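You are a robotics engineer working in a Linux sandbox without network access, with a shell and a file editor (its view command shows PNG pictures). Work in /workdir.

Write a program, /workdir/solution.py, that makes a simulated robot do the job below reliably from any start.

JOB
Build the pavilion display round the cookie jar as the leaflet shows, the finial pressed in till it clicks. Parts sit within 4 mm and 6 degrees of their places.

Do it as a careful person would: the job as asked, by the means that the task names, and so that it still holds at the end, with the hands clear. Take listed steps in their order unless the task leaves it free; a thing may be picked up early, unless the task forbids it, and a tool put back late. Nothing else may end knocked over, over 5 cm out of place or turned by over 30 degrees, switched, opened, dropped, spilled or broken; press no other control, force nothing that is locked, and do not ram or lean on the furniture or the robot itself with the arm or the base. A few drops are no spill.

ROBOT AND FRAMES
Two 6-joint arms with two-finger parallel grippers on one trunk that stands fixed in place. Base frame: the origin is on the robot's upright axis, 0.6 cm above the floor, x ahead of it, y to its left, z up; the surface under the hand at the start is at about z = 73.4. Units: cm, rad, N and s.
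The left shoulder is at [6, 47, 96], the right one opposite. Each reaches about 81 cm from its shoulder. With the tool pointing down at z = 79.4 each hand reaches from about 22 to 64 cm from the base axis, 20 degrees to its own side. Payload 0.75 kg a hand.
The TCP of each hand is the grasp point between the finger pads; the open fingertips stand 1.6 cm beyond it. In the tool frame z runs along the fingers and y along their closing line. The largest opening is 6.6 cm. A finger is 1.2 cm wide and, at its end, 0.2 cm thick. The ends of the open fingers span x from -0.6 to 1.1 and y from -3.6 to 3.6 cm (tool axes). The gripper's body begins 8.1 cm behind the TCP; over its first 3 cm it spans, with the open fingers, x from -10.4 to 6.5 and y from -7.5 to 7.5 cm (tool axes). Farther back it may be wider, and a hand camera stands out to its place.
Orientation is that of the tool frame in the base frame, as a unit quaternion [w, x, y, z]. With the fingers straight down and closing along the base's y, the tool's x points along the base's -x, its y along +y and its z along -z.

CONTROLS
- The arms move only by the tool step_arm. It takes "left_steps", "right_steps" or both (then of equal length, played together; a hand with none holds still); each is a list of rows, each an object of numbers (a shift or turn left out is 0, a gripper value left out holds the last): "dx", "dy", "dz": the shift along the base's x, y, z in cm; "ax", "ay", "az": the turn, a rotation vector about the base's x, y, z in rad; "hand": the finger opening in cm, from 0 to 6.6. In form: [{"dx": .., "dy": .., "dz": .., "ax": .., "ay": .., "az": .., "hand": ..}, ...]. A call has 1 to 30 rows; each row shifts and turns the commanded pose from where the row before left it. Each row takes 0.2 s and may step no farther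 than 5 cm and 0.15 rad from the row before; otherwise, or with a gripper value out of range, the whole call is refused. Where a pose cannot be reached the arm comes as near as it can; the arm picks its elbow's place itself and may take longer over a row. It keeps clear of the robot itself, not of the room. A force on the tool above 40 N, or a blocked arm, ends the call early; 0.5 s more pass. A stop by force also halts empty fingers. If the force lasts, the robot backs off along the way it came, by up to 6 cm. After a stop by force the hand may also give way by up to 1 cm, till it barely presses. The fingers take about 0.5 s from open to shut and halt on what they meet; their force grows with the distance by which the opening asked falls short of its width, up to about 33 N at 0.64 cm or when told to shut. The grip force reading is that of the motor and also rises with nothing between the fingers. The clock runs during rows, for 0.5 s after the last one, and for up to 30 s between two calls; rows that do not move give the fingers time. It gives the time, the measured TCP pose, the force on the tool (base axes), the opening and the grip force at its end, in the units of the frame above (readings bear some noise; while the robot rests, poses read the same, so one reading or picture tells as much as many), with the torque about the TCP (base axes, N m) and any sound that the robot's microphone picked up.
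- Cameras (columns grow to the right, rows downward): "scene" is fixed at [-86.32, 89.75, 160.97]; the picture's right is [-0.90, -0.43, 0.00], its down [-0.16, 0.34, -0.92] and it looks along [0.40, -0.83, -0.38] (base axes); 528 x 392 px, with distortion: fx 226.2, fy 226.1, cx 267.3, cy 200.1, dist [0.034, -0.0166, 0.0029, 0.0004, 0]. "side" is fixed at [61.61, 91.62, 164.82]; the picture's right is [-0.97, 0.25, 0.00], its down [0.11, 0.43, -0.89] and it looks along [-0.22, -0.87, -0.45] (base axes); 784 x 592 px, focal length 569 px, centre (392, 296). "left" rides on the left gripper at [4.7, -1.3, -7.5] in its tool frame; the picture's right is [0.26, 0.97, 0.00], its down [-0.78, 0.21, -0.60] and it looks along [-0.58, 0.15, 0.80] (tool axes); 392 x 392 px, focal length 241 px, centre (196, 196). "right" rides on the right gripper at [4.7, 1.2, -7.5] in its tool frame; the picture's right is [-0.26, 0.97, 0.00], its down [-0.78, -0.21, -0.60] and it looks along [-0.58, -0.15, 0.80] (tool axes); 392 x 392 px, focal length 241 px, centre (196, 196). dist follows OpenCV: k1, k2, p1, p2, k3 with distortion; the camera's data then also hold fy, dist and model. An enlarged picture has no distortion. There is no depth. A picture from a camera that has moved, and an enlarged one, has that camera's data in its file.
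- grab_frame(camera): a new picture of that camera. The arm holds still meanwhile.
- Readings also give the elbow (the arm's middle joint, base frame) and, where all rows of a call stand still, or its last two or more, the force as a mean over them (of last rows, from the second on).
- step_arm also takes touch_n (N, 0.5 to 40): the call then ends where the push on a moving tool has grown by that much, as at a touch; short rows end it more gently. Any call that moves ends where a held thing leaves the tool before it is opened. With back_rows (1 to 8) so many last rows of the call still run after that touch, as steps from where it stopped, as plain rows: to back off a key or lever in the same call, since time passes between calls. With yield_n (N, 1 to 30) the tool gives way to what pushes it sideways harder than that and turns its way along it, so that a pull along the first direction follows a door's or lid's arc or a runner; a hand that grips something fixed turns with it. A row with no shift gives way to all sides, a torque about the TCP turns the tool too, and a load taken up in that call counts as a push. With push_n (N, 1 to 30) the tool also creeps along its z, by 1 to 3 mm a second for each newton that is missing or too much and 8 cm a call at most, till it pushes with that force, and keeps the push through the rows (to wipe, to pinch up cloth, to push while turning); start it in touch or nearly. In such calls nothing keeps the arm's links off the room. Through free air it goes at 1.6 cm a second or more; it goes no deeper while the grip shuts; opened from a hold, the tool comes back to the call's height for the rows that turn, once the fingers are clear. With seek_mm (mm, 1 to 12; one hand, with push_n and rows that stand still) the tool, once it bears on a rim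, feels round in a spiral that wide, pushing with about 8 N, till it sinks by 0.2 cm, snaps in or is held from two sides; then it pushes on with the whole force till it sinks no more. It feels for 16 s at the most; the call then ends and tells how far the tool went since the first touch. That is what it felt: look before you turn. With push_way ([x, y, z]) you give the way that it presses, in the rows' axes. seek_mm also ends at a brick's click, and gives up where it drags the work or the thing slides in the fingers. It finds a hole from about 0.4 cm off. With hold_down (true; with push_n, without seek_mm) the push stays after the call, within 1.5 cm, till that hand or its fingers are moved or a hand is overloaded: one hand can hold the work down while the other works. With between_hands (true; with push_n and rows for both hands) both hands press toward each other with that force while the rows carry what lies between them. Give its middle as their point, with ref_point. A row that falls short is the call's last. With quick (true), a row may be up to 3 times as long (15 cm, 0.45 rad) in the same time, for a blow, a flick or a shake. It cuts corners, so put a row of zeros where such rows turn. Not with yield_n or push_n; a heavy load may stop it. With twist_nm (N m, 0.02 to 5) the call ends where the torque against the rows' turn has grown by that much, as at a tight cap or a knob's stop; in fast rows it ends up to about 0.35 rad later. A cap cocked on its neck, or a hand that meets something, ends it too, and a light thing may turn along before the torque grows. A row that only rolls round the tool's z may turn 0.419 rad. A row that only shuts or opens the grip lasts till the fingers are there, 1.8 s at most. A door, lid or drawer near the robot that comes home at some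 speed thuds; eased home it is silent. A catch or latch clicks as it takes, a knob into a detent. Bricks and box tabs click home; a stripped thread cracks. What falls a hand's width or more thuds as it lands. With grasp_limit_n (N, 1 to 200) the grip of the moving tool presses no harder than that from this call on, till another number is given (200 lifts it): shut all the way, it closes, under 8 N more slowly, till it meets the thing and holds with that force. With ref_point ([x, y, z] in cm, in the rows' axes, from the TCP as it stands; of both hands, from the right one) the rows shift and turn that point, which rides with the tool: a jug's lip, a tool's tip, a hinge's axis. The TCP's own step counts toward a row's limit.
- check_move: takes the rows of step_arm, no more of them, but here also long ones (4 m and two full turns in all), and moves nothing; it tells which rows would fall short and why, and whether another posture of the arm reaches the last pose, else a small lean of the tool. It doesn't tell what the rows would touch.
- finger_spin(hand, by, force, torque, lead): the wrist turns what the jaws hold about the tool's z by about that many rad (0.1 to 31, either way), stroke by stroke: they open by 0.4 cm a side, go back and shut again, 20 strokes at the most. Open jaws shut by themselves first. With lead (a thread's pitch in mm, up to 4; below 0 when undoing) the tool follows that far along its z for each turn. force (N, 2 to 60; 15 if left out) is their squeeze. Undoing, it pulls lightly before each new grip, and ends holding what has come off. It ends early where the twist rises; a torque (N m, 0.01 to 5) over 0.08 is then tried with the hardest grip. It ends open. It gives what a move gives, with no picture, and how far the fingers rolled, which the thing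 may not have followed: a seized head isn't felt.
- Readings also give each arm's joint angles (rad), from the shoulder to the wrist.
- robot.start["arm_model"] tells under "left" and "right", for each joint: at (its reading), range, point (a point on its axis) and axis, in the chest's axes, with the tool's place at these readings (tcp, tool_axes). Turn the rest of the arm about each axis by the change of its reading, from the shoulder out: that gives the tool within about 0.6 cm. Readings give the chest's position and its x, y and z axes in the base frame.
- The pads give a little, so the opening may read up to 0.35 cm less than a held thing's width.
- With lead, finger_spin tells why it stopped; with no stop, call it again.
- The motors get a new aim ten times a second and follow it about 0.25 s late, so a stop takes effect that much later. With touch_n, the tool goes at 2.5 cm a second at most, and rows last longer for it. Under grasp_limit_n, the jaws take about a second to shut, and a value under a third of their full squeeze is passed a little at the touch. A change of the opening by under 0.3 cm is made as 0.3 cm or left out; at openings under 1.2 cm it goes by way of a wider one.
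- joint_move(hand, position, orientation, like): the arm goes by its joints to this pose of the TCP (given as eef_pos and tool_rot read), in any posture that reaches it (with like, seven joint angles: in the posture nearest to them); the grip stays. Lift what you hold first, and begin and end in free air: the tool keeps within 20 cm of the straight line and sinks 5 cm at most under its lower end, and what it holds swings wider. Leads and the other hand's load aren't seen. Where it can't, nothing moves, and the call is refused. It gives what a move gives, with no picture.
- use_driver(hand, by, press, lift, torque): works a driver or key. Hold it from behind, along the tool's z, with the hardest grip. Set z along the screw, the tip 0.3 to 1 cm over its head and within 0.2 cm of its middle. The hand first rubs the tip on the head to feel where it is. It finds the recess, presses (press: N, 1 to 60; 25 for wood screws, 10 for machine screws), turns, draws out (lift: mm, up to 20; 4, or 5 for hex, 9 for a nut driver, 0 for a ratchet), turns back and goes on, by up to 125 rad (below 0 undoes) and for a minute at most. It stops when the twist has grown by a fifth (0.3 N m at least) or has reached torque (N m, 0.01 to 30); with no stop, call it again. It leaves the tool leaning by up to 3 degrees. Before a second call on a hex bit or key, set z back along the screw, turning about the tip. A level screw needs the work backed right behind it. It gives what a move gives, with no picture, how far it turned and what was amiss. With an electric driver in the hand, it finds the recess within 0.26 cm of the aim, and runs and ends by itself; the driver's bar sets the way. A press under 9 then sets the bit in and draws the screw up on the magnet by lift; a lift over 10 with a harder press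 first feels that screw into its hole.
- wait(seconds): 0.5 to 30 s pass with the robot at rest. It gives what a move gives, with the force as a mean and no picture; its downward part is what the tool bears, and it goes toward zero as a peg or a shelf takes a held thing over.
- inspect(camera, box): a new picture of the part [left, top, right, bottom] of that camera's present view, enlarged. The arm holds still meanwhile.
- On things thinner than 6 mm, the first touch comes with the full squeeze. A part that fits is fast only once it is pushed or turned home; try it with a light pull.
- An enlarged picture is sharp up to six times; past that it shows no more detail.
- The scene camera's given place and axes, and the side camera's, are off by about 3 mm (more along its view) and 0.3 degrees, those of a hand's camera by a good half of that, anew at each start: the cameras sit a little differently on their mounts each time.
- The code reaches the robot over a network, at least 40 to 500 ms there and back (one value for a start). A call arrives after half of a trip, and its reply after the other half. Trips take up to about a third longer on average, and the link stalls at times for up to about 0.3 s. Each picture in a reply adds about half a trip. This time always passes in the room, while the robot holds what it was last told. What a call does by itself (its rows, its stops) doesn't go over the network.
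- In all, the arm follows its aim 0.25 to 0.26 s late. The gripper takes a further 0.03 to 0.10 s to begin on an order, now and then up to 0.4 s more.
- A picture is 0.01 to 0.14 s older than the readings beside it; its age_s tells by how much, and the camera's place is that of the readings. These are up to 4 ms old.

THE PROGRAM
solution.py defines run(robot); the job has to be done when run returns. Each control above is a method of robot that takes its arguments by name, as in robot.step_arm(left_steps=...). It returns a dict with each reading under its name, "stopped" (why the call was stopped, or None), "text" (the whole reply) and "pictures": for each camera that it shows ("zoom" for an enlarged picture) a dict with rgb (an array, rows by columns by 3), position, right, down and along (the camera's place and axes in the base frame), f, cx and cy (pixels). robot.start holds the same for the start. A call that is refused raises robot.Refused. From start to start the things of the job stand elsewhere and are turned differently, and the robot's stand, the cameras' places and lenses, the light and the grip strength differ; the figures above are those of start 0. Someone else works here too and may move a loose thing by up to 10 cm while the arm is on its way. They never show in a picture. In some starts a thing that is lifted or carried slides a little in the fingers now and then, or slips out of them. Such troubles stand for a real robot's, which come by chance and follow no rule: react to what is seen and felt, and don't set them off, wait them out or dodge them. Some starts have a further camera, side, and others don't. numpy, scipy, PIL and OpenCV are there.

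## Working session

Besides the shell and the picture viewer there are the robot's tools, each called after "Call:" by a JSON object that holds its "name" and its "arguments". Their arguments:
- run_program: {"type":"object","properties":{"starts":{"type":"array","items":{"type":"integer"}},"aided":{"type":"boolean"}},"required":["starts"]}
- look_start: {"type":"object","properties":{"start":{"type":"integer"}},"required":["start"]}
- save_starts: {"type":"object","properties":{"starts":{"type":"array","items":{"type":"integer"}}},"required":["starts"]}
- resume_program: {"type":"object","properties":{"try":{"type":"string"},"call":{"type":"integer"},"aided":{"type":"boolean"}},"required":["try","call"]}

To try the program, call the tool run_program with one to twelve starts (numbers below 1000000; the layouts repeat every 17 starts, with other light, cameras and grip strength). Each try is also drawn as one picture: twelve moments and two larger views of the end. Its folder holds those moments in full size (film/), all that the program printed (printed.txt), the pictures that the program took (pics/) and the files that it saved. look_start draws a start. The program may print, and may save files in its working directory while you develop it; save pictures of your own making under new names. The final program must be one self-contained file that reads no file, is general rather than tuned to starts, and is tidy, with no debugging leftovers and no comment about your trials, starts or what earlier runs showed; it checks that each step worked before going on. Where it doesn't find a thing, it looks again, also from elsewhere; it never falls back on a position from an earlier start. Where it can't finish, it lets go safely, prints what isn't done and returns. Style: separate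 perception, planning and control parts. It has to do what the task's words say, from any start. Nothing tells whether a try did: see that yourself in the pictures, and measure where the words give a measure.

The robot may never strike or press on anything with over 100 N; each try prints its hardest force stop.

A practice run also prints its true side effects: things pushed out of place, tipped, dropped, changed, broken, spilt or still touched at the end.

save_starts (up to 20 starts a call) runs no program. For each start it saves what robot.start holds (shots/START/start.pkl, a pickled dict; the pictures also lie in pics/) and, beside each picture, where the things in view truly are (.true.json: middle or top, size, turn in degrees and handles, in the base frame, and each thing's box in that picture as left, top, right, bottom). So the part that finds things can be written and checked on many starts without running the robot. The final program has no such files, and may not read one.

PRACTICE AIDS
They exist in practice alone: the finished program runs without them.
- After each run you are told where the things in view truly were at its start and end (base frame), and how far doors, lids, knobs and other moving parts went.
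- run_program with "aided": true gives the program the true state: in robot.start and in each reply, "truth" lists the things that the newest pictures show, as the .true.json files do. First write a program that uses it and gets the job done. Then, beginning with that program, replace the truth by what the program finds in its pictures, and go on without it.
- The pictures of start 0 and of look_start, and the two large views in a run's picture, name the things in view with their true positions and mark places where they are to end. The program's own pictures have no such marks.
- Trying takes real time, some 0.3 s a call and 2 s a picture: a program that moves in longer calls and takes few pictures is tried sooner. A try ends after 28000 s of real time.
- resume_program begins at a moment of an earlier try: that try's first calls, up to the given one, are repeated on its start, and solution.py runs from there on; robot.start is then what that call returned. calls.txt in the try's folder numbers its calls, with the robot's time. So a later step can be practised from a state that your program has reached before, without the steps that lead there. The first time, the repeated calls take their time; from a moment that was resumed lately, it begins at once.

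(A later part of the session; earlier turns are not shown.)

```bash
cd /workdir; cat src/55_moves.py
```

```text
# =============================================================================
# Planning: which hand takes which part how, and where it puts it
# =============================================================================

# grasp: the tool in the part's frame. width: of the part there. place: where the part goes, in the
# frame of base. cost: of this move and of all that must follow it.
Move = namedtuple("Move", "cost hand part grasp width opening base place")
# The shut fingertips bear on a part and draw it along by shift. tools: the tool's poses, in the part's frame.
Stroke = namedtuple("Stroke", "hand part tools shift")

RELAY_COST, OPENING_SPARE, HOVER = 3.0, 2.2, 3.0


def standoff(kind):
    """How far back along the tool the fingers are well clear of a part."""
    return 9.5 if kind is POST else 5.0


def grasps(kind, T, grips=None):
    """Poses of the tool in the frame of a part that lies at T, with their widths, costs and roughness.

    Round a low part the tool may also be canted a little, to keep the gripper's body off what stands beside it.
    """
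    up, found = T[2, :3], []
    floor = (kind.corners @ up).min() + 0.27
    for rank, grip in enumerate(grips or kind.grips):
        cants = (0, -0.15, 0.15) if grip.point @ up < floor + 1 and not grip.rough else (0,)
        for line, lean, cant in itertools.product(grip.lines, 0.15 * np.arange(-9, 10), cants):
            if abs(line @ up) < 0.4 and abs(lean) <= grip.lean:
                y = rot(cant * np.cross(line, up)) @ line
                z = rot(y * lean) @ unit((up @ y) * y - up)
                tip = grip.point + grip.depth * z
                tip -= z * beyond(floor + 0.5 * abs(np.sin(lean)) + 2 * abs(cant), tip @ up) / np.cos(lean)
                found.append((pose(tip, np.c_[np.cross(y, z), y, z]) @ pose(-FINGERTIP), grip.width,
                              0.8 * (rank > 0) + 12 * abs(cant), grip.rough or cant != 0))
    return [np.array(column) for column in zip(*found)]


def tool_costs(hand, tools):
    lean = angle_between(tools[..., :3, 2], -UP)
    return np.where(lean < 1.65, strain(hand, backward(hand.shoulder, tools)) + 1.2 * lean ** 2, np.inf)


def whim_costs(whim, count):
    """Costs by which a whim above zero varies the choice of grasp, for when the usual one has failed."""
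    return min(whim, 3) * np.random.default_rng(whim).random(count)


def crowding(room, hand, kind, place, grasp, width):
    """The cost of the gripper's nearness to things while it is round a part at a place, and as it leaves."""
    tool, opening = place @ grasp, min(width + OPENING_SPARE, WIDEST)
    q = backward(hand.shoulder, np.array([tool, withdrawn(tool, 2.5), withdrawn(tool, standoff(kind)),
                                          shifted(tool, (kind.lead + HOVER) * UP)]))
    if np.isinf(strain(hand, q)).any():
        return np.inf
    rising = straight(hand, q[2], 12 * UP)[::3]
    at, near, *away = (arm_bodies(hand.shoulder, joints, opening) for joints in [*q[:2], *rising])
    if Room(room.level, [(kind, place)]).gap(at) < 0.15:
        return np.inf
    gap = room.gap_to_things(at + near, 1.2)
    if gap > 0.25:
        gap = room.gap_to_things(sum(away, []), gap + 0.4) - 0.4
    return 3 * (1.2 - gap) ** 2 if gap > 0.25 else np.inf


def present(world, part):
    """The scene round a part, each thing as (shape, pose), as it is now."""
    return world.things([part])


def foreseen(world, part):
    """The scene round a part as it will be when the leaflet comes to that part."""
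    earlier = list(itertools.takewhile(lambda kind: kind is not part.kind, STEPS))
    built = [(kind, world.plinth.world @ seat) for kind in earlier for seat in STEPS[kind]]
    return built + world.things([part] + [other for other in world.parts if other.kind in earlier])


def footprints(world, things):
    """A search tree of the points, seen from above, that are covered by things or are off the table."""
    return cKDTree(np.vstack([apply(T, shape.skin) for shape, T in things] + [world.brink])[:, :2])


def free_places(world, part, things):
    """Poses on the table, among the things, where a part could lie as it lies now; and their costs."""
    kind = part.kind
    lying_now = kind.resting(part.world, world.level)
    lying_now = shifted(lying_now, -apply(lying_now, kind.middle) * (1, 1, 0))
    taken, tries = footprints(world, things), grid(np.arange(24, 66, 3), np.arange(-66, 40, 3), [0], around(16))
    tries = tries[taken.query(tries[:, :2])[0] > 2.5]
    places = pose(tries[:, :3], rot_z(tries[:, 3])) @ lying_now
    outline = (places[:, None] @ pose(np.vstack([some(kind.corners, 16), some(kind.skin, 16)])))[..., :2, 3]
    space = taken.query(outline, distance_upper_bound=4)[0].min(1)
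    return places[space > 1.8], 0.4 * beyond(4, space[space > 1.8])


class Journey:
    """The cheapest way to bring a part to one of some goals, setting it down up to twice on the way.

    Its table holds a cost for each scene, hand, place and grasp. Places that look alike share a station.
    The last leg is made in the last scene, the others in the first.
    Crowding is slow to work out, so it is added only for entries that the cheapest way uses.
    """

    START, GOAL = 0, 1

    def __init__(self, world, part, base, goals, scenes, whim=0):
        self.world, self.part, kind = world, part, part.kind
        scenes = [scene(world, part) for scene in scenes]
        self.rooms = [Room(world.level, things) for things in scenes]
        self.grasps, self.widths, extra, rough = grasps(kind, part.world)
        extra = extra + whim_costs(whim, len(extra))
        alike = kind.turns[part.world[2, :3] @ kind.turns[:, :3, :3] @ part.world[2, :3] > 0.98]
        stations = [(None, part.world @ alike, 0), (base, goals, 0)]
        stations += [(rack, rack.world @ seat @ kind.turns, 1)
                     for rack, seat in world.empty_seats(kind) if rack is world.holder]
        if part.parent is world.table:
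            stations += [(world.table, [T], cost) for T, cost in zip(*free_places(world, part, sum(scenes, [])))]
        self.bases, places, costs = zip(*stations)
        self.places = np.concatenate(places)
        self.station = np.repeat(np.arange(len(places)), [len(p) for p in places])
        table = np.array([tool_costs(hand, self.places[:, None] @ self.grasps) for hand in world.hands])
        table += np.array(costs)[self.station, None] + np.where(self.station == self.GOAL, 1.5, 0.5)[:, None] * extra
        table[:, np.outer([isinstance(self.bases[station], Part) for station in self.station], rough)] = np.inf
        self.table = np.array([table] * len(scenes), np.float32)

    def first_move(self):
        checked = set()
        for _ in range(4000):
            cost, entries = self._cheapest()
            if np.isinf(cost):
                break
            if checked.issuperset(entries):
                return self._move(cost, *entries[:2])
            for scene, hand, place, grasp in set(entries) - checked:
                self.table[scene, hand, place, grasp] += crowding(
                    self.rooms[scene], self.world.hands[hand], self.part.kind,
                    self.places[place], self.grasps[grasp], self.widths[grasp])
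            checked.update(entries)
        return None

    def _cheapest(self):
        """The least cost, and the table's entries for each picking up and setting down."""
        firsts = np.flatnonzero(np.diff(self.station, prepend=-1))
        onward, legs, costs = np.where(self.station == self.GOAL, 0, np.inf).astype(np.float32), [], []
        for scene in (len(self.rooms) - 1, 0, 0):
            setting = self.table[scene] + onward[:, None]
            picking = self.table[scene] + setting.min(1, keepdims=True)
            least = np.minimum.reduceat(picking.min((0, 2)), firsts)
            onward = np.where(self.station > self.GOAL, RELAY_COST + least[self.station], np.inf)
            legs.append((scene, picking, setting))
            costs.append(least[self.START])
        station, entries = self.START, []
        for scene, picking, setting in legs[np.argmin(costs)::-1]:
            here = picking[:, self.station == station]
            hand, place, grasp = np.unravel_index(np.argmin(here), here.shape)
            end = np.argmin(setting[hand, :, grasp])
            entries += [(scene, hand, firsts[station] + place, grasp), (scene, hand, end, grasp)]
            station = self.station[end]
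        return min(costs), entries

    def _move(self, cost, picking, setting):
        (_, hand, start, grasp), end = picking, setting[2]
        turn, base = inverse(self.part.world) @ self.places[start], self.bases[self.station[end]]
        return Move(cost, self.world.hands[hand], self.part, turn @ self.grasps[grasp], self.widths[grasp],
                    min(self.widths[grasp] + OPENING_SPARE, WIDEST),
                    base, inverse(base.world) @ self.places[end] @ inverse(turn))


def move_toward(world, part, seat, whim, scenes):
    """The first move of the best way to bring a part to a seat on the plinth, or None."""
    return Journey(world, part, world.plinth, world.plinth.world @ seat @ part.kind.turns, scenes, whim).first_move()


def allot(world, kind, whim, scene):
    """Pairs the loose parts of a kind with its empty seats, the farthest first: (part, seat, first move or None)."""
    parts, seats = loose(world, kind), [seat for seat in far_first(world, STEPS[kind]) if not filled(world, seat)]
    moves = [[move_toward(world, part, seat, whim, [scene]) for part in parts] for seat in seats]
    costs = np.reshape([[move.cost if move else 50 for move in row] for row in moves], (len(seats), len(parts)))
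    urgency = 0.3 ** np.arange(len(seats))[:, None]
    return [(parts[j], seats[i], moves[i][j]) for i, j in zip(*linear_sum_assignment(urgency * costs))]


def next_action(world, kind, whim):
    """A move or a stroke toward seating a part of this kind, or None."""
    pairs = allot(world, kind, whim, present)
    return first(move for _, _, move in pairs) or first(fetching_stroke(world, part) for part, _, _ in pairs)


def staging_action(world, whim):
    """A move or a stroke for a part that the pavilion would shut off from the hands; or None."""
    for kind in list(STEPS)[2:]:
        for part, seat, late in allot(world, kind, whim, foreseen):
            early = move_toward(world, part, seat, whim, [present, foreseen])
            if early and early.base is world.table and (late is None or early.cost < late.cost - 1.5):
                return early
            stroke = None if early or late else fetching_stroke(world, part)
            if stroke:
                return stroke
    return None


def pressing_move(world, part, whim):
    """A move that brings the fingers astride the seated finial, with a level edge to bear on it; or None."""
    held = (ALL_ROUND[:, None] @ grasps(part.kind, part.world, [STRADDLE])[0]).reshape(-1, 4, 4)
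    tools, room = part.world @ held, Room(world.level, present(world, part))
    slope = angle_between(-tools[:, None, 2, :3], FINGER_EDGES).min(1)
    extra = np.where(slope < 0.25, 10 * slope ** 2, np.inf) + whim_costs(whim, len(held))
    moves = [Move(cost, hand, part, grasp, STRADDLE.width, STRADDLE.width + OPENING_SPARE, part.parent, part.seat)
             for hand in world.hands for cost, grasp in zip(tool_costs(hand, tools) + extra, held)]
    best = cheapest([move.cost for move in moves],
                    lambda k: crowding(room, moves[k].hand, part.kind, part.world, moves[k].grasp, STRADDLE.width), 100)
    return None if best is None else moves[best]


def best_stroke(world, part, options):
    """The best stroke among options, each (hand, where the fingertips bear, shift, cost); or None."""
    strokes, costs, progress = [], [], np.linspace(0, 1, 8)
    for hand, tip, shift, cost in options:
        for lean, righting, askew in grid((0.3, 0.5, 0.7, 0.8, 0.9), (0, 0.2), (-0.5, -0.25, 0, 0.25, 0.5)):
            turns = rot_z(heading(tip - hand.shoulder) + askew) @ rot_y(np.pi - lean + righting * progress)
            tools = pose(tip + np.outer(progress, shift), turns) @ pose(-FINGERTIP - 0.5 * X)
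            strokes.append(Stroke(hand, part, inverse(part.world) @ tools, shift))
            costs.append(cost + tool_costs(hand, tools).max() + righting + abs(askew))
    room = Room(world.level, world.things([part]))

    def surcharge(k):
        shoulder = strokes[k].hand.shoulder
        gap = min(room.gap(arm_bodies(shoulder, q, 0)) for q in backward(shoulder, part.world @ strokes[k].tools))
        return 3 * beyond(1, gap) if gap > 0.4 else np.inf

    best = cheapest(costs, surcharge, 150)
    return None if best is None else strokes[best]


def pushed(part, point, shift):
    """The poses that a part slides through as one of its points is pushed along the table."""
    poses, step = [part.world], shift / 8
    for _ in range(8):
        lever = poses[-1][:3, :3] @ point
        turn = np.cross(lever, step) * UP / (part.kind.radius ** 2 / 4 + lever @ lever)
        poses.append(twisted(poses[-1], np.r_[step - np.cross(turn, lever), turn]))
    return poses[1:]


def fetching_stroke(world, part):
    """A stroke on a beam's side that leaves it where a hand takes it more easily; or None."""
    if part.kind not in BEAMS:
        return None
    others, held, options = footprints(world, present(world, part)), grasps(part.kind, part.world)[0], []

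    def remoteness(T):
        return min(min(tool_costs(hand, T @ held).min(), 5) + 0.3 * beyond(norm((T[:3, 3] - hand.shoulder)[:2]), 55)
                   for hand in world.hands)

    def space(T):
        return others.query(apply(T, some(part.kind.skin, 60))[:, :2])[0]

    for share, side, slant, length in grid((-0.7, 0, 0.7), (-1, 1), (-0.4, 0, 0.4), (3, 5, 8)):
        point, normal = share * part.kind.high[0] * X, side * np.cross(UP, part.world[:3, 0])
        shift = length * rot_z(slant) @ normal
        way = pushed(part, point, shift)
        if min(space(T).min() for T in way) > min(0.8, space(part.world).min() - 0.1):
            cost = 2 * remoteness(way[-1]) + 2 * beyond(4, space(way[-1])).mean()
            options += [(hand, apply(part.world, point) - 1.4 * normal + 0.5 * UP, shift, cost) for hand in world.hands]
    return best_stroke(world, part, options)


def site_costs(world, sites):
    """For poses of the plinth, the cost of reaching the most awkward of its seats."""
    worst = np.zeros(len(sites))
    for kind, seats in STEPS.items():
        held, _, extra, rough = grasps(kind, kind.rests[0] if kind is FINIAL else pose())
        held, extra = held[~rough], extra[~rough]
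        for seat in seats:
            tools = sites[:, None, None] @ seat @ kind.turns[:, None] @ held
            tools = np.array([tools, shifted(tools, (kind.lead + HOVER) * UP)])
            costs = [tool_costs(hand, tools).max(0) + extra for hand in world.hands]
            worst = np.maximum(worst, np.min(costs, (0, 2, 3)))
    return worst


def better_site(world):
    """A shift that brings the plinth's seats within easy reach, and the things in its way."""
    plinth, easy, bearable = world.plinth, 1.3, 4.0
    if site_costs(world, plinth.world[None])[0] < bearable:
        return np.zeros(3), []
    shifts = grid(np.arange(-18, 1, 2), np.arange(-18, 19, 2), [0])
    costs = 2 * beyond(site_costs(world, shifted(plinth.world, shifts)), easy) + 0.12 * norm(shifts)

    def in_the_way(shift):
        swept = sweep(plinth, shift)
        return [part for part in world.riders(world.table) if part is not plinth and swept.gap(part.skin, 1) < 0.8]

    best = cheapest(costs, lambda k: sum(2 if part.kind.grips else np.inf for part in in_the_way(shifts[k])), 200)
    return (np.zeros(3), []) if best is None or not shifts[best].any() else (shifts[best], in_the_way(shifts[best]))


def sweep(part, shift):
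    corners = apply(part.world, part.kind.corners)
    return Shape([Solid(np.vstack([corners, corners + shift]))], spacing=3)


def plinth_stroke(world, shift):
    """A stroke from within the plinth's recess."""
    tip = apply(world.plinth.world, 2.2 * UP) + 0.8 * unit(shift)
    return best_stroke(world, world.plinth, [(hand, tip, shift, 0) for hand in world.hands])


def clearing_move(world, part, shift):
    """A move that takes a part out of the way of the plinth's shift."""
    swept, (places, _) = sweep(world.plinth, shift), free_places(world, part, world.things([part]))
    goals = [T for T in places if swept.gap(apply(T, some(part.kind.skin, 60)), 6) > 5]
    return Journey(world, part, world.table, np.array(goals), [present]).first_move() if goals else None
```

```bash
cd /workdir; cat src/65_handling.py src/70_job.py
```

```text
# =============================================================================
# Control: looking about, and picking up, setting down and drawing along the parts
# =============================================================================


class Handler:
    """Carries out planned moves and strokes with both arms, and checks each by sight and touch."""

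    JUST_GRIPPED = spread((0.2, 0.04, 0.2), (0.012, 0.04, 0.012))
    # Where to aim, try after try, from where a seat seems to be: x is along the line of sight.
    PROBES = 0.17 * np.array([0 * X, 0 * X, X, -X, 2 * X, -2 * X, Y, -Y])

    def __init__(self, robot, world):
        self.world, self.vision = world, Vision(robot, world)
        self.arms = {hand: Arm(robot, world, hand) for hand in world.hands}

    @property
    def clicked(self):
        """Whether a click was heard since the last part was taken up."""
        return any(arm.clicked for arm in self.arms.values())

    # ---- Getting about

    def travel(self, hand, goal):
        """Takes a hand to a posture, if there is a clear route; tells whether there was."""
        arm, path = self.arms[hand], route(self.world, hand, goal) if in_range(hand, goal, 0.8) else None
        if path is not None:
            arm.follow(path, 0.6 if self.world.held_by(hand) else 1.0)
            if arm.adrift:
                arm.anchor()
        return path is not None

    def park(self, hand):
        """Draws an arm back; the other one makes way if it has to."""
        return (np.abs(PARKED - hand.joints).max() < 0.1 or self.travel(hand, PARKED)
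                or self.travel(self.world.other(hand), PARKED) and self.travel(hand, PARKED))

    def reach(self, hand, goal):
        """Takes a hand to a posture, with the other arm out of its way."""
        self.park(self.world.other(hand))
        if not self.travel(hand, goal):
            raise Setback(f"the {hand.name} arm has no clear way")

    def recover(self):
        """Notes what has left the fingers, and frees an arm that was stopped."""
        for hand, arm in self.arms.items():
            with suppress(Setback):
                if arm.adrift:
                    arm.follow(straight(hand, hand.joints, 5 * UP), 0.3)
            with suppress(Setback):
                if arm.adrift:
                    arm.anchor()
            load = self.world.held_by(hand)
            if load and hand.opening < 0.35:
                print(f"The {load.kind.name} has slipped out of the fingers.")
                self.world.lose(load)

    # ---- Looking

    def wake(self):
        """Raises both arms from where they start, and parks them."""
        for hand, arm in self.arms.items():
            arm.anchor()
            arm.follow(straight(hand, hand.joints, max(self.world.level + TALLEST + 4 - hand.world[2, 3], 1) * UP))
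        for hand, arm in self.arms.items():
            arm.follow(np.linspace(hand.joints, PARKED, 30))

    def look(self, hand, spot, elevation=1.35):
        """Looks at a spot on the table from high up; gives the picture, or None if the hand cannot see it."""
        posture = lookout(self.world, hand, spot, elevation)
        if posture is None:
            return None
        self.reach(hand, posture)
        self.arms[hand].grip(WIDEST)
        picture = self.vision.shoot(hand)
        self.vision.review(picture)
        return picture

    def survey(self):
        """Looks over the whole table, and gives the pictures."""
        pictures = [self.look(hand, *beat) for hand in self.world.hands[::-1] for beat in BEATS[hand.name]]
        return [picture for picture in pictures if picture]

    def search(self, part):
        """Looks from one place after another till a lost thing is found."""
        for hand, spot in search_spots(self.world, part):
            if not part.known:
                self.look(hand, spot)

    def confirm(self, hand, part):
        """Makes sure that a part ahead of a hand is still where the hand is going."""
        before = part.world
        seen = self.vision.review(self.vision.shoot(hand))
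        change = twist_to(before, part.world)
        missed = [link for link in part.chain() if isinstance(link, Part) and link not in seen]
        if part in missed and part.known:
            self.world.lose(missed[-1])
        if part in missed or norm(change[:3]) > 2 or norm(change[3:]) > 0.3:
            raise Setback(f"the {part.kind.name} is not where it was")

    def post_watcher(self, move):
        """Brings the free hand's camera to where it sees a move's end from the side; None if it cannot."""
        watcher = self.world.other(move.hand)
        for posture in watching_postures(self.world, move):
            self.arms[watcher].grip(WIDEST)
            if self.travel(watcher, posture):
                self.vision.review(self.vision.shoot(watcher))
                return watcher
        return None

    def pictures(self, move, watcher):
        pictures = [self.vision.shoot(move.hand)]
        if watcher:
            pictures.insert(0, self.vision.zoom(watcher, scene_of(self.world, move), 1))
        return pictures

    def measure(self, move, watcher):
        """Looks at a held part and at its seat, with its own hand's camera and the watcher's."""
        seen = self.vision.watch(move.part, move.base, self.pictures(move, watcher))
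        if move.part not in seen:
            raise Setback(f"the {move.part.kind.name} does not show in the fingers")
        if watcher and len(seen) == 1:
            self.world.lose(move.base)
            raise Setback(f"the {move.base.kind.name} is not where it was")

    # ---- Moving parts

    def carry(self, move):
        """Makes a move. A part that cannot be set down as planned is put back."""
        part = move.part
        back = last = move._replace(base=part.parent, place=part.local)
        self.take(move)
        for leg in (move, move, back, back):
            try:
                self.lift(last)
                last = leg
                self.lay_down(leg) if leg.base is self.world.table else self.seat(leg)
                break
            except Setback:
                self.recover()
                if part.parent is not move.hand.tool:
                    raise
        else:
            self.abandon(move)
        if last is back:
            raise Setback(f"the {part.kind.name} could not be set down where it should go")

    def approach(self, move):
        """Brings the open fingers round a part."""
        hand, part, arm, kind = move.hand, move.part, self.arms[move.hand], move.part.kind

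        def tool(back):
            return withdrawn(part.world @ move.grasp, back)

        self.reach(hand, hand.posture(tool(standoff(kind))))
        arm.grip(move.opening)
        for back in (standoff(kind) - 2, 0):
            self.confirm(hand, part)
            arm.settle(tool((tool(0) - hand.tool.world)[:3, 3] @ tool(0)[:3, 2]), [FINGERTIP], 0.3)
            if arm.glide(tool(back), 0.9) > 0.45:
                self.look_again(move)
                raise Setback(f"the fingers met something on the way to the {kind.name}")
        arm.settle(tool(0), [FINGERTIP], 0.15)

    def take(self, move):
        """Shuts the fingers on a part."""
        hand, part, arm = move.hand, move.part, self.arms[move.hand]
        self.approach(move)
        arm.grip(0)
        if abs(hand.opening - move.width) > 0.5:
            arm.grip(move.opening)
            self.look_again(move)
            raise Setback(f"the fingers missed the {part.kind.name}")
        slip = twist_to(pose(), inverse(hand.tool.world) @ part.world @ move.grasp) * (1, 0, 1, 0, 1, 0)
        centred = hand.tool.world @ twisted(pose(), slip) @ inverse(move.grasp)
        self.world.put(part, hand.tool, centred, self.JUST_GRIPPED)
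        for each in self.arms.values():
            each.clicked = False

    def back_off(self, move):
        """Draws the open fingers back from a move's part."""
        self.arms[move.hand].glide(withdrawn(move.hand.tool.world, standoff(move.part.kind)), 1.7, 15)

    def look_again(self, move):
        """Leaves a part that could not be taken, and checks it and its neighbours from above."""
        self.back_off(move)
        self.look(move.hand, move.part.middle)

    def lift(self, move):
        """Raises a held part clear of a move's end, if it is there."""
        off = misfit(self.world, move)
        if norm(off[:, :2]).min() < 3:
            rise = beyond(entry_depth(self.world, move) + 1.3, off[:, 2].min())
            self.arms[move.hand].glide(shifted(move.hand.tool.world, rise * UP), 0.7, 15)

    def lay_down(self, move):
        world, hand, part, arm = self.world, move.hand, move.part, self.arms[move.hand]
        self.vision.watch(part, None, self.pictures(move, None))
        self.reach(hand, hand.posture(holding(world, move, HOVER)))
        self.vision.watch(part, None, self.pictures(move, None))
        arm.glide(holding(world, move, 0.6), 0.9)
        if self.lower(move) > 0.7:
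            raise Setback(f"something lies under the {part.kind.name}")
        arm.release(move.opening)
        world.put_on_table(part, part.kind.resting(part.world, world.level), 0.3, 0.1)
        self.back_off(move)
        self.confirm(hand, part)

    def seat(self, move):
        """Brings a held part over its seat, first above all that stands there, and works it in."""
        world, hand, part = self.world, move.hand, move.part
        high, low = hover_heights(world, move)
        self.vision.watch(part, None, self.pictures(move, None))
        self.reach(hand, hand.posture(holding(world, move, high)))
        before = move.base.world
        watcher = self.post_watcher(move)
        if not move.base.known or norm(twist_to(before, move.base.world) * (1, 1, 1, 8, 8, 8)) > 3:
            raise Setback(f"the {move.base.kind.name} is not where it was")
        self.arms[hand].glide(holding(world, move, low), 2.5)
        sight = heading(part.middle - (watcher or hand).camera.world[:3, 3])
        for aside in self.PROBES @ rot_z(sight).T:
            self.measure(move, watcher)
            if self.insert(move, watcher, aside):
                return self.let_go(move, watcher)
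            self.lift(move)
        raise Setback(f"the {part.kind.name} would not go in")

    def insert(self, move, watcher, aside):
        """Lines a held part up just over its seat, starts it in, and takes it home if it has entered."""
        world, arm, part, kind = self.world, self.arms[move.hand], move.part, move.part.kind

        def aim(height):
            return shifted(holding(world, move, kind.lead + height), aside)

        arm.settle(aim(max(misfit(world, move)[:, 2].mean() - kind.lead, 1)), apply(part.local, kind.mates), 0.4)
        arm.glide(aim(0.6), 1.2)
        self.measure(move, watcher)
        arm.settle(aim(0.35), apply(part.local, kind.mates), kind.play)
        arm.glide(aim(-0.45), 0.3, 4)
        self.measure(move, watcher)
        off = misfit(world, move)
        return norm(off[:, :2]).max() < 0.5 and off[:, 2].max() < kind.lead - 0.15 and self.lower(move) < 0.35

    def lower(self, move):
        """Lowers a held part till it bears, and gives its height over its place."""
        self.arms[move.hand].glide(holding(self.world, move, -0.25), 0.5, 4)
        return misfit(self.world, move)[:, 2].mean()

    def let_go(self, move, watcher):
        """Opens the fingers, draws them back, and checks that the part sits in its seat."""
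        world, part, arm = self.world, move.part, self.arms[move.hand]
        clicked = part.kind is FINIAL and arm.press(0.3)
        arm.release(move.opening)
        world.put(part, move.base, destination(world, move), Vision.UNSETTLED)
        part.seat = move.place if clicked else None
        self.back_off(move)
        pictures = self.pictures(move, watcher)
        self.vision.watch(None, move.base, pictures)
        verdicts = [self.vision.track(part, picture) for picture in pictures]
        if not clicked and (False in verdicts or True not in verdicts):
            world.lose(part)
            raise Setback(f"the {part.kind.name} does not show where it was put")
        if not clicked and not fits(world, move):
            raise Setback(f"the {part.kind.name} is not home")
        world.put(part, move.base, destination(world, move), World.IN_SEAT)
        part.seat = move.place
        for picture in pictures:
            self.vision.track(part, picture)

    def press_home(self, move):
        """Narrows the fingers round the finial's spike, and presses on its shoulder till it clicks."""
        arm = self.arms[move.hand]
        self.approach(move)
        arm.grip(move.width)
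        with suppress(Setback):
            if arm.glide(shifted(move.part.world @ move.grasp, -1.1 * UP), 0.3, 2) > 0.15:
                arm.press(0.6)
        arm.release(move.opening)
        self.back_off(move)
        if not self.clicked:
            raise Setback("the finial did not click")

    def abandon(self, move):
        """Lowers a held part onto whatever is below it, and lets go."""
        hand, arm = move.hand, self.arms[move.hand]
        with suppress(Setback):
            arm.glide(shifted(hand.tool.world, (self.world.level - move.part.skin[:, 2].min()) * UP), 0.5, 4)
        self.world.lose(move.part)
        arm.release(move.opening)
        self.back_off(move)

    def draw(self, stroke):
        """Bears on a part with the shut fingertips and draws it along the table."""
        hand, part, arm = stroke.hand, stroke.part, self.arms[stroke.hand]
        self.reach(hand, hand.posture(shifted(part.world @ stroke.tools[0], 4 * UP)))
        self.confirm(hand, part)
        arm.grip(0)
        tools = part.world @ stroke.tools
        arm.settle(shifted(tools[0], 3 * UP), [FINGERTIP], 0.2)
        arm.glide(shifted(tools[0], -0.3 * UP), 0.5, 4)
        path = hand.posture(shifted(tools, (hand.tool.world - tools[0])[:3, 3]))
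        part.local = shifted(part.local, stroke.shift)
        self.world.lose(part)
        arm.adrift = True
        arm.follow(path, 0.1, push_n=4, push_way=[0, 0, -1])
        self.recover()


# =============================================================================
# The job
# =============================================================================


class Builder:
    """Works through the leaflet, one seat at a time."""

    MOVES_PER_STEP, SETBACKS_PER_STEP = 16, 7

    def __init__(self, robot):
        self.world = new_world(robot.start)
        self.handler = Handler(robot, self.world)
        self.vain_searches, self.setbacks = Counter(), 0

    def build(self):
        self.persist(self.take_stock)
        self.persist(self.site_plinth)
        for kind, seats in STEPS.items():
            if kind is POST:
                with suppress(Setback):
                    self.persist(self.stage_parts)
            for remaining in reversed(range(len(seats))):
                self.persist(self.fill, kind, remaining)
        self.persist(self.click_finial)

    def persist(self, step, *arguments):
        """Repeats a step till it says that it is done."""
        self.setbacks = 0
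        for _ in range(self.MOVES_PER_STEP):
            try:
                if step(*arguments):
                    return
            except Setback as setback:
                self.handler.recover()
                self.setbacks += 1
                if self.setbacks == self.SETBACKS_PER_STEP:
                    raise
                print(f"Trying again, because {setback}.")
                self.world.doubt(0.07 * self.setbacks)
        raise Setback("a step made no headway")

    def find_lost(self, needed):
        """Searches for each lost thing once, and up to three times if its kind is needed."""
        for part in self.world.parts:
            if part.parent is None and self.vain_searches[part] < (3 if part.kind in needed else 1):
                self.handler.search(part)
                self.vain_searches[part] += 1
            if part.known:
                del self.vain_searches[part]
        if not self.world.plinth.known:
            raise Setback("the plinth cannot be found")

    def take_stock(self):
        self.handler.wake()
        pictures = self.handler.survey()
        self.find_lost([PLINTH])
        self.world.brink = brink(self.world, pictures)
        return True

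    def site_plinth(self):
        """Makes one move toward having the plinth within reach; tells whether no more is to be done."""
        self.find_lost([PLINTH])
        shift, in_the_way = better_site(self.world)
        if in_the_way:
            action = clearing_move(self.world, in_the_way[0], shift)
        else:
            action = plinth_stroke(self.world, shift) if shift.any() else None
        if action:
            self.perform(action)
        return action is None

    def stage_parts(self):
        """Makes one move toward having all parts where they stay within reach; tells whether no more is to be done."""
        self.find_lost([PLINTH])
        action = staging_action(self.world, self.setbacks)
        if action:
            self.perform(action)
        return action is None

    def fill(self, kind, remaining):
        """Makes one move toward seating a kind of part; tells whether only so many of its seats remain empty."""
        if self.undone().count(kind.name) > remaining:
            self.find_lost([PLINTH, kind, HOLDER] if kind is POST else [PLINTH, kind])
            action = next_action(self.world, kind, self.setbacks)
            if action is None:
                raise Setback(f"no {kind.name} can be {'brought to its seat' if loose(self.world, kind) else 'found'}")
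            self.perform(action)
        return self.undone().count(kind.name) <= remaining

    def click_finial(self):
        """Makes one move toward having the finial pressed home; tells whether it has clicked."""
        if self.undone():
            self.fill(FINIAL, 0)
        elif not self.handler.clicked:
            move = pressing_move(self.world, self.world.of_kind(FINIAL)[0], self.setbacks)
            if move is None:
                raise Setback("no hand can bear on the finial")
            self.handler.press_home(move)
        return self.handler.clicked

    def perform(self, action):
        (self.handler.carry if isinstance(action, Move) else self.handler.draw)(action)

    def stand_back(self):
        for hand in self.world.hands:
            try:
                self.handler.park(hand)
            except Setback:
                self.handler.recover()

    def undone(self):
        return [kind.name for kind, seats in STEPS.items() for seat in seats if not filled(self.world, seat)]


def run(robot):
    builder = Builder(robot)
    try:
        builder.build()
        print("The pavilion is built, and the finial has clicked in.")
    except Setback as setback:
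        print(f"Stopped, because {setback}. Not done: {', '.join([*builder.undone(), 'the click'])}.")
    builder.stand_back()
```

```bash
cd /workdir; cat src/35_world.py src/40_vision.py
```

```text
# =============================================================================
# Perception: one Kalman filter over the arms' errors and the places of all things
# =============================================================================


class Frame:
    """An estimated pose, which may ride on another frame."""

    def __init__(self, local=np.eye(4), parent=None):
        self.local, self.parent = local, parent

    @property
    def world(self):
        return self.local if self.parent is None else self.parent.world @ self.local

    def chain(self):
        return [self] + (self.parent.chain() if self.parent else [])

    def twists(self, point):
        """The twist about a point that each of the frame's six states makes, one to a column."""
        axes = self.parent.world[:3, :3] if self.parent else np.eye(3)
        twists = block_diag(axes, axes)
        twists[:3, 3:] = np.cross(axes.T, point - self.world[:3, 3]).T
        return twists

    def nudge(self, change):
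        self.local = twisted(self.local, change)


class Hand(Frame):
    """The end of an arm. Its states are the offsets of the joints from their readings.

    The tool frame takes up the small error that changes with posture and load.
    """

    def __init__(self, name, shoulder, mount):
        super().__init__()
        self.name, self.shoulder = name, shoulder
        self.readings, self.offsets, self.opening = np.zeros(6), np.zeros(6), WIDEST
        self.tool = Frame(parent=self)
        self.camera = Frame(mount, self.tool)

    @property
    def joints(self):
        return self.readings + self.offsets

    def twists(self, point):
        return joint_twists(self.shoulder, self.joints, point)

    def nudge(self, change):
        self.offsets = self.offsets + change
        self.local = forward(self.shoulder, self.joints)

    def posture(self, tool):
        return backward(self.shoulder, tool @ inverse(self.tool.local))

    def bodies(self):
        """The arm's pieces as (shape, pose), its camera first."""
        return arm_bodies(self.shoulder, self.joints, self.opening)[:4] + finger_bodies(self.tool.world, self.opening)


class Part(Frame):
    """A thing on the table, in a seat of another thing, or in a hand.

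    With no parent it is lost; its hint is then where it was last seen or glimpsed, if anywhere.
    """

    def __init__(self, kind):
        super().__init__()
        self.kind, self.seat, self.hint = kind, None, None

    @property
    def known(self):
        return not isinstance(self.chain()[-1], Part)

    @property
    def middle(self):
        return apply(self.world, self.kind.middle)

    @property
    def skin(self):
        return apply(self.world, self.kind.skin)


class World:
    """What is believed about the hands and the things, with the covariance of all of it."""

    JOINT_OFFSETS = spread(0.015, 0.04)
    POSTURE_ERROR = spread(0.12, 0.0035)
    READING_ERROR = spread(0.02, 0.0006)
    MOUNT_ERROR = spread(0.2, 0.004)
    LEVEL_ERROR = spread((0, 0, 1.5), 0)
    SHAPE_ERROR = spread(0.015, 0.0015)
    # The leaflet's printed lines may pass for its edges, so a fit of it counts for little.
    LEAFLET_ERROR = spread(2.5, 0.04)
    ON_TABLE = spread(0.015, 0.0015)
    IN_SEAT = spread((0.05, 0.05, 0.02), (0.004, 0.004, 0.01))

    def __init__(self, hands, table_height):
        self.hands, self.table = hands, Frame(pose(table_height * UP))
        self.parts, self.brink = [Part(kind) for kind in KIT], None
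        priors = {self.table: self.LEVEL_ERROR, **{part: self.IN_SEAT for part in self.parts}}
        for hand in hands:
            priors.update({hand: self.JOINT_OFFSETS, hand.tool: self.POSTURE_ERROR, hand.camera: self.MOUNT_ERROR})
        self.rows = {frame: slice(6 * k, 6 * k + 6) for k, frame in enumerate(priors)}
        self.cov = block_diag(*priors.values())
        self.plinth, self.holder = self.of_kind(PLINTH)[0], self.of_kind(HOLDER)[0]
        for post, seat in zip(self.of_kind(POST), HOLDER_SEATS):
            post.parent, post.local, post.seat = self.holder, seat, seat

    @property
    def level(self):
        return self.table.local[2, 3]

    def of_kind(self, kind):
        return [part for part in self.parts if part.kind is kind]

    def riders(self, frame):
        return [part for part in self.parts if part.parent is frame]

    def held_by(self, hand):
        return next(iter(self.riders(hand.tool)), None)

    def other(self, hand):
        return self.hands[hand is self.hands[0]]

    def empty_seats(self, kind):
        """The seats, each (base, pose in it), that are free for a kind of part."""
        seats = [(self.plinth, seat) for seat in STEPS.get(kind, ())]
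        seats += [(self.holder, seat) for seat in HOLDER_SEATS if kind is POST]
        return [(base, seat) for base, seat in seats if base.known and not any(
            part.kind is kind and norm((seat - part.local)[:3, 3]) < 1 for part in self.riders(base))]

    def shape_of(self, part):
        """The shape of a part with all that rides on it."""
        riders = [(rider.kind, rider.local) for rider in self.riders(part)]
        return Group([(part.kind, pose())] + riders) if riders else part.kind

    def things(self, skip=()):
        """All that is known to stand round the arms, as (shape, pose)."""
        deck = DECK, pose(np.mean([hand.shoulder for hand in self.hands], 0))
        return [(part.kind, part.world) for part in self.parts if part.known and part not in skip] + [deck]

    def move(self, hand, readings):
        """Takes in new joint readings; the posture's error is partly a new one."""
        kept, rows = np.exp(-norm(readings - hand.readings) / 1.2), self.rows[hand.tool]
        hand.readings = readings
        hand.nudge(np.zeros(6))
        hand.tool.local = twisted(pose(), kept * twist_to(pose(), hand.tool.local))
        self.cov[rows] *= kept
        self.cov[:, rows] *= kept
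        self.cov[rows, rows] += (1 - kept ** 2) * self.POSTURE_ERROR

    def loosen(self, frame, cov):
        self.cov[self.rows[frame], self.rows[frame]] += cov

    def doubt(self, share):
        """Gives the table's level and the joints' offsets back a share of their first uncertainty."""
        self.loosen(self.table, share ** 2 * self.LEVEL_ERROR)
        for hand in self.hands:
            self.loosen(hand, share ** 2 * self.JOINT_OFFSETS)

    def put(self, part, parent, T, cov):
        """Starts a part's estimate afresh, riding on a parent."""
        part.parent, part.local, part.seat = parent, inverse(parent.world) @ T, None
        self.cov[self.rows[part]] = self.cov[:, self.rows[part]] = 0
        self.loosen(part, cov)

    def put_on_table(self, part, T, shift, turn):
        self.put(part, self.table, T, self.ON_TABLE + spread((shift, shift, 0), (0, 0, turn)))

    def lose(self, part):
        part.hint, part.local, part.parent = part.middle, part.world, None

    def jacobian(self, frame, base, point, axes=np.eye(3)):
        """The twist of a frame against a base, about a point and in these axes, for each state."""
        J = np.zeros((6, len(self.cov)))
        for sign, end in ((1, frame), (-1, base)):
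            for link in end.chain():
                J[:, self.rows[link]] += sign * link.twists(point)
        return block_diag(axes.T, axes.T) @ J

    def seen_from(self, frame, camera):
        """A frame's pose in a camera's frame, with its Jacobian and its covariance."""
        J = self.jacobian(frame, camera, frame.world[:3, 3], camera.world[:3, :3])
        return inverse(camera.world) @ frame.world, J, J @ self.cov @ J.T

    def learn(self, frame, camera, fit):
        """Takes in a fit of a frame's shape in a camera's picture. Its size there tells its distance only roughly."""
        depth = np.r_[0.05 * fit.pose[:3, 3] / fit.shape.radius, 0, 0, 0]
        error = self.LEAFLET_ERROR if fit.shape is LEAFLET else self.SHAPE_ERROR + np.outer(depth, depth)
        temper = inverse(np.eye(6) + fit.information @ error)
        information, pull = temper @ fit.information, temper @ fit.pull
        change = np.zeros(len(self.cov))
        for _ in range(4):
            T, J, cov = self.seen_from(frame, camera)
            gain = self.cov @ J.T @ inverse(np.eye(6) + information @ cov)
            step = gain @ (pull - information @ (twist_to(fit.pose, T) - J @ change)) - change
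            change += step
            for link, rows in self.rows.items():
                link.nudge(step[rows])
            if norm(J @ step) < 0.2:
                break
        self.cov -= gain @ information @ (J @ self.cov)
        self.cov = (self.cov + self.cov.T) / 2


# =============================================================================
# Perception: finding and following the things with the hands' cameras
# =============================================================================

TABLE_HEIGHT = 74.0


def tool_pose(reply, name):
    return pose(reply[name + "_eef_pos"], Rotation.from_quat(np.roll(reply[name + "_tool_rot"], -1)).as_matrix())


def camera_pose(data):
    u, _, v = np.linalg.svd(np.c_[data["right"], data["down"], data["along"]])
    return pose(data["position"], u @ v)


def new_world(start):
    hands = [Hand(name, np.add(start["arm_model"][name]["point"][1], start["chest position"]).round(1),
                  inverse(tool_pose(start, name)) @ camera_pose(start["pictures"][name]))
             for name in ("left", "right")]
    return World(hands, TABLE_HEIGHT)


def some(rows, count):
    return rows[np.random.default_rng(0).permutation(len(rows))[:count]]


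def share_shown(picture, shape, T, others):
    points = apply(T, some(shape.skin, 150))
    points = points[picture.contains(picture.project(points), 5)]
    return (~hidden_by(others, points - 0.6 * unit(points), EYE, 0.05)).sum() / 150


def brink(world, pictures):
    """Points at the table's level that are neither amid the known things nor shown to be bare table."""
    points = grid(np.arange(10, 84, 2), np.arange(-84, 58, 2), [world.level])
    votes = np.zeros(len(points))
    for picture in pictures:
        hand = picture.hand
        camera = forward(hand.shoulder, picture.readings + hand.offsets) @ hand.camera.local
        pixels = picture.project(apply(inverse(camera), points))
        bodies = world.things() + finger_bodies(camera @ inverse(hand.camera.local), WIDEST)
        shown = picture.contains(pixels, 2) & ~hidden_by(bodies, points, camera[:3, 3], 0.15)
        votes += shown * (likeness(picture.sample(pixels[None], 1)[0], "table") - 0.6)
    feet = np.vstack([part.skin for part in world.riders(world.table)])
    edges = ConvexHull(feet[feet[:, 2] < world.level + 1, :2]).equations
    return points[(votes <= 0) & (points[:, :2] @ edges[:, :2].T + edges[:, 2] > 1).any(1)]


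class Spotter:
    """Guesses from colours where a thing lies on the table, outside the known bodies."""

    CELL, UNSEEN, FARTHEST = 4, 0.45, 62

    def __init__(self, picture, kind, shape, level, bodies):
        self.picture, self.kind, self.shape, self.level = picture, kind, shape, level
        self.camera = picture.hand.camera.world
        columns, rows = picture.size // self.CELL
        cells = (grid(range(rows), range(columns))[:, ::-1] + 0.5) * self.CELL
        covered = hidden_by(bodies, 200 * picture.rays(cells), EYE, 0.1).reshape(rows, columns)
        covered = cv2.resize(covered.astype(np.uint8), tuple(picture.size), interpolation=cv2.INTER_NEAREST)
        rgb = cv2.GaussianBlur(picture.rgb, (0, 0), 0.8)
        self.maps = {material: np.pad(np.where(covered, self.UNSEEN, cv2.blur(likeness(rgb, material), (3, 3))),
                                      1, constant_values=self.UNSEEN)
                     for material in set(shape.materials) - {""}}

    def guesses(self):
        """Lists of poses, each list about one spot, the likeliest first."""
        spots = []
        for _, T in sorted((guess for rest in self.kind.rests for guess in self._lying_as(rest)), key=lambda g: -g[0]):
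            middle = apply(T, self.shape.middle)
            if not any(norm(middle - spot) < 0.5 * self.shape.radius for spot, _ in spots):
                spots.append((middle, []))
            min(spots, key=lambda spot: norm(middle - spot[0]))[1].extend(self._lookalikes(T))
        return [poses for _, poses in spots[:3]]

    def _lookalikes(self, T):
        """A pose, also turned end for end; where the shape's top is off its middle, also slid either way."""
        corners, middle = apply(T, self.shape.corners), apply(T, self.shape.middle)
        off = (corners[corners[:, 2] > corners[:, 2].max() - 0.2].mean(0) - middle) * (1, 1, 0)
        pivot, slides = (middle + off, (0, -2, 2)) if norm(off) > 1 else (middle, (0,))
        turned = pose(pivot, rot_z(np.pi)) @ shifted(T, -pivot)
        return [shifted(each, slide * off) for slide in slides for each in (T, turned)]

    def _lying_as(self, rest):
        """Yields the best few scores and poses for one way of lying."""
        shape, rng = self.shape, np.random.default_rng(0)
        shown = ~shape.hides(shape.skin, apply(inverse(rest), 300 * UP), -0.02) & (shape.materials != "")
        shown = some(np.flatnonzero(shown), 80)
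        points, materials = apply(rest, shape.skin[shown]), shape.materials[shown]
        colour = max(sorted(set(materials)), key=list(materials).count)
        anchor = points[materials == colour].mean(0)
        points = 0.95 * (points - anchor)
        seeds = some(np.argwhere(self.maps[colour] > 0.6)[:, ::-1] - 1, 2000)
        rays = self.picture.rays(seeds) @ self.camera[:3, :3].T
        rays *= (self.level + anchor[2] - self.camera[2, 3]) / np.minimum(rays[:, 2:], -1e-3)
        places = self.camera[:3, 3] + rays[norm(rays) < self.FARTHEST + shape.radius / 2][:300]
        tries = np.c_[np.repeat(places, 36, 0), np.tile(around(36), len(places))]
        if self.kind is LEAFLET:
            tries = tries[np.sin(heading(tries - self.camera[:, 3]) - tries[:, 3]) > 0.88]
        scores = self._score(tries, points, materials)
        for _ in range(3):
            if scores.max(initial=0) < 0.5:
                return
            best = tries[np.argmax(scores)]
            for reach in (0.12, 0.06, 0.03, 0.02):
                near = best + reach * rng.standard_normal((200, 4)) * (shape.radius, shape.radius, 0, 1)
                worth = self._score(near, points, materials)
                best = near[np.argsort(-worth)[:8]].mean(0)
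            scores[norm((tries - best)[:, :2]) < 0.6 * shape.radius] = 0
            if worth.max() > 0.53:
                yield worth.max(), pose(best[:3], rot_z(best[3])) @ shifted(rest, -anchor)

    def _score(self, tries, points, materials):
        spots = points @ rot_z(-tries[:, 3]) + tries[:, None, :3]
        pixels = self.picture.project(apply(inverse(self.camera), spots))
        u, v = np.moveaxis(np.clip(np.rint(pixels) + 1, 0, self.picture.size + 1).astype(int), -1, 0)
        return np.hstack([self.maps[m][v[:, materials == m], u[:, materials == m]] for m in set(materials)]).mean(1)


class Vision:
    """Takes pictures, and brings the world up to date with them."""

    SEARCH = spread(0.04, 0.004)
    NUDGED = spread((0.8, 0.8, 0), (0, 0, 0.1))
    SLID = spread((0.6, 0.06, 0.6), (0.012, 0.12, 0.012))
    UNSETTLED = spread(0.2, 0.03)

    def __init__(self, robot, world):
        self.robot, self.world = robot, world
        self.samples = {hand: [] for hand in world.hands}
        self.gains, self.mounted = {}, set()

    def shoot(self, hand):
        data = self.robot.grab_frame(camera=hand.name)["pictures"][hand.name]
        if len(self.samples[hand]) < 6:
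            self.samples[hand].append(data["rgb"][::4, ::4].reshape(-1, 3))
            self.gains[hand] = balance(np.vstack(self.samples[hand]))
        self.world.loosen(hand.tool, World.READING_ERROR)
        return Picture(data, hand, self.gains[hand])

    def zoom(self, hand, points, border):
        """An enlarged picture of these points and a border round them, or a plain one if they fill the view."""
        whole = Picture(self.robot.start["pictures"][hand.name], hand, 1)
        pixels = np.clip(whole.project(apply(inverse(hand.camera.world), points)), 0, whole.size)
        border *= whole.f / norm(points.mean(0) - hand.camera.world[:3, 3])
        side = max(np.ptp(pixels, axis=0).max() + 2 * border, whole.size[0] / 5)
        if side > 0.8 * whole.size.min():
            return self.shoot(hand)
        corner = np.clip((pixels.min(0) + pixels.max(0) - side) / 2, 0, whole.size - side).astype(int)
        reply = self.robot.inspect(camera=hand.name, box=np.r_[corner, corner + int(side)].tolist())
        self.world.loosen(hand.tool, World.READING_ERROR)
        return Picture(reply["pictures"]["zoom"], hand, self.gains[hand])

    def bodies(self, picture, skip=()):
        """The known things and the arms, in the frame of a picture's camera."""
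        world, back = self.world, inverse(picture.hand.camera.world)
        bodies = world.things(skip) + picture.hand.bodies()[4:] + world.other(picture.hand).bodies()
        return [(shape, back @ T) for shape, T in bodies]

    def find_fingers(self, picture):
        """Learns from the fingers' outline how the camera sits on its mount."""
        hand = picture.hand
        start, _, cov = self.world.seen_from(hand.tool, hand.camera)
        fingers = Shape(finger(-1, hand.opening) + finger(1, hand.opening), spacing=5)
        fit = Fit(picture, fingers, start, cov + self.SEARCH, [])
        if fit.support > 0.75:
            self.world.learn(hand.tool, hand.camera, fit)
            self.mounted.add(hand)

    def track(self, part, picture):
        """Fits a part near where it is believed to be: True if there, False if gone, None if unclear."""
        world, camera = self.world, picture.hand.camera
        start, J, cov = world.seen_from(part, camera)
        shape, others = world.shape_of(part), self.bodies(picture, [part, *world.riders(part)])
        shown = share_shown(picture, shape, start, others)
        if not shown:
            return None
        fit = Fit(picture, shape, start, 2 * cov + self.SEARCH, others)
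        if fit.sought >= 20 and not isinstance(part.parent, Part):
            own, slack = J[:, world.rows[part]], self.NUDGED if part.parent is world.table else self.SLID
            wider = Fit(picture, shape, start, cov + self.SEARCH + own @ slack @ own.T, others)
            better = wider.strength > 1.2 * fit.strength or slack is self.SLID and wider.misses < fit.misses - 6
            if better and wider.support > 0.8 and wider.sought > 0.7 * fit.sought:
                world.loosen(part, slack)
                fit = wider
        if part.kind in TOLD_BY_HOLES and part.parent is world.table and fit.holes < -3:
            return False
        if fit.support >= 0.6:
            world.learn(part, camera, fit)
            return True
        return False if fit.support < 0.45 and fit.sought >= 20 and shown > 0.6 else None

    def watch(self, load, base, pictures):
        """Follows a held part, if any, and a base with all in its seats, if any; gives those that were seen."""
        things = []
        if base:
            self.world.loosen(base, self.NUDGED / 100)
            things += [base, *(part for part in self.world.riders(base) if part.seat is not None)]
        if load:
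            self.world.loosen(load, self.SLID / 16)
            things.append(load)
        return {thing for picture in pictures for thing in things if self.track(thing, picture)}

    def spot(self, part, picture):
        """Looks for a lost part in the seats near its hint, then on the table; tells whether it was found."""
        world, shape, others = self.world, self.world.shape_of(part), self.bodies(picture)
        for base, seat in world.empty_seats(part.kind):
            if part.hint is not None and norm(apply(base.world @ seat, shape.middle) - part.hint) < 8:
                world.put(part, base, base.world @ seat, self.UNSETTLED)
                start, _, cov = world.seen_from(part, picture.hand.camera)
                fit = Fit(picture, shape, start, cov + self.SEARCH, others)
                if fit.support > 0.85 and fit.sought > 30:
                    world.learn(part, picture.hand.camera, fit)
                    return True
        for guesses in Spotter(picture, part.kind, shape, world.level, others).guesses():
            if shape.radius > 3 and self._best_fit(part, guesses, picture, others).support < 0.55:
                continue
            closeup = self.zoom(picture.hand, np.vstack([apply(T, shape.corners) for T in guesses]), 2)
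            fit = self._best_fit(part, guesses, closeup, others)
            if fit.support > 0.72:
                if self._beyond_doubt(part.kind, fit, share_shown(closeup, shape, fit.pose, others)):
                    world.learn(part, picture.hand.camera, fit)
                    return True
                world.lose(part)
        part.parent = None
        return False

    @staticmethod
    def _beyond_doubt(kind, fit, shown):
        """Whether a good fit takes in enough of a thing to tell how it lies."""
        if kind in TOLD_BY_HOLES:
            return fit.holes > 2 and fit.support > 0.8 and shown > 0.45
        if kind is JAR:
            return fit.support > 0.88 and shown > 0.85
        return shown > {LEAFLET: 0.3, FINIAL: 0.6}.get(kind, 0.85)

    def _best_fit(self, part, guesses, picture, others):
        """Puts a part at the guess that fits best, and gives that fit."""
        world, shape, fits = self.world, self.world.shape_of(part), []
        for T in guesses:
            world.put_on_table(part, T, 10, 0.1)
            start, _, cov = world.seen_from(part, picture.hand.camera)
            ray = unit(start[:3, 3])
            sideways = block_diag(np.eye(3) - np.outer(ray, ray), np.zeros((3, 3))) / (0.2 + 0.05 * shape.radius) ** 2
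            fits.append(Fit(picture, shape, start, inverse(inverse(cov) + sideways) + self.SEARCH, others))
        fit, T = max(zip(fits, guesses), key=lambda pair: pair[0].merit)
        world.put_on_table(part, T, 10, 1)
        return fit

    def review(self, picture):
        """Checks every thing that the picture should show, and looks for lost ones; gives those that it shows."""
        if picture.hand not in self.mounted:
            self.find_fingers(picture)
        seen = set()
        for part in self.world.parts:
            there = self.track(part, picture) if part.known else None
            if there:
                seen.add(part)
            elif there is False and part.parent is self.world.table:
                self.world.lose(part)
        for part in self.world.parts:
            if part.parent is None and self.spot(part, picture):
                seen.add(part)
        return seen
```

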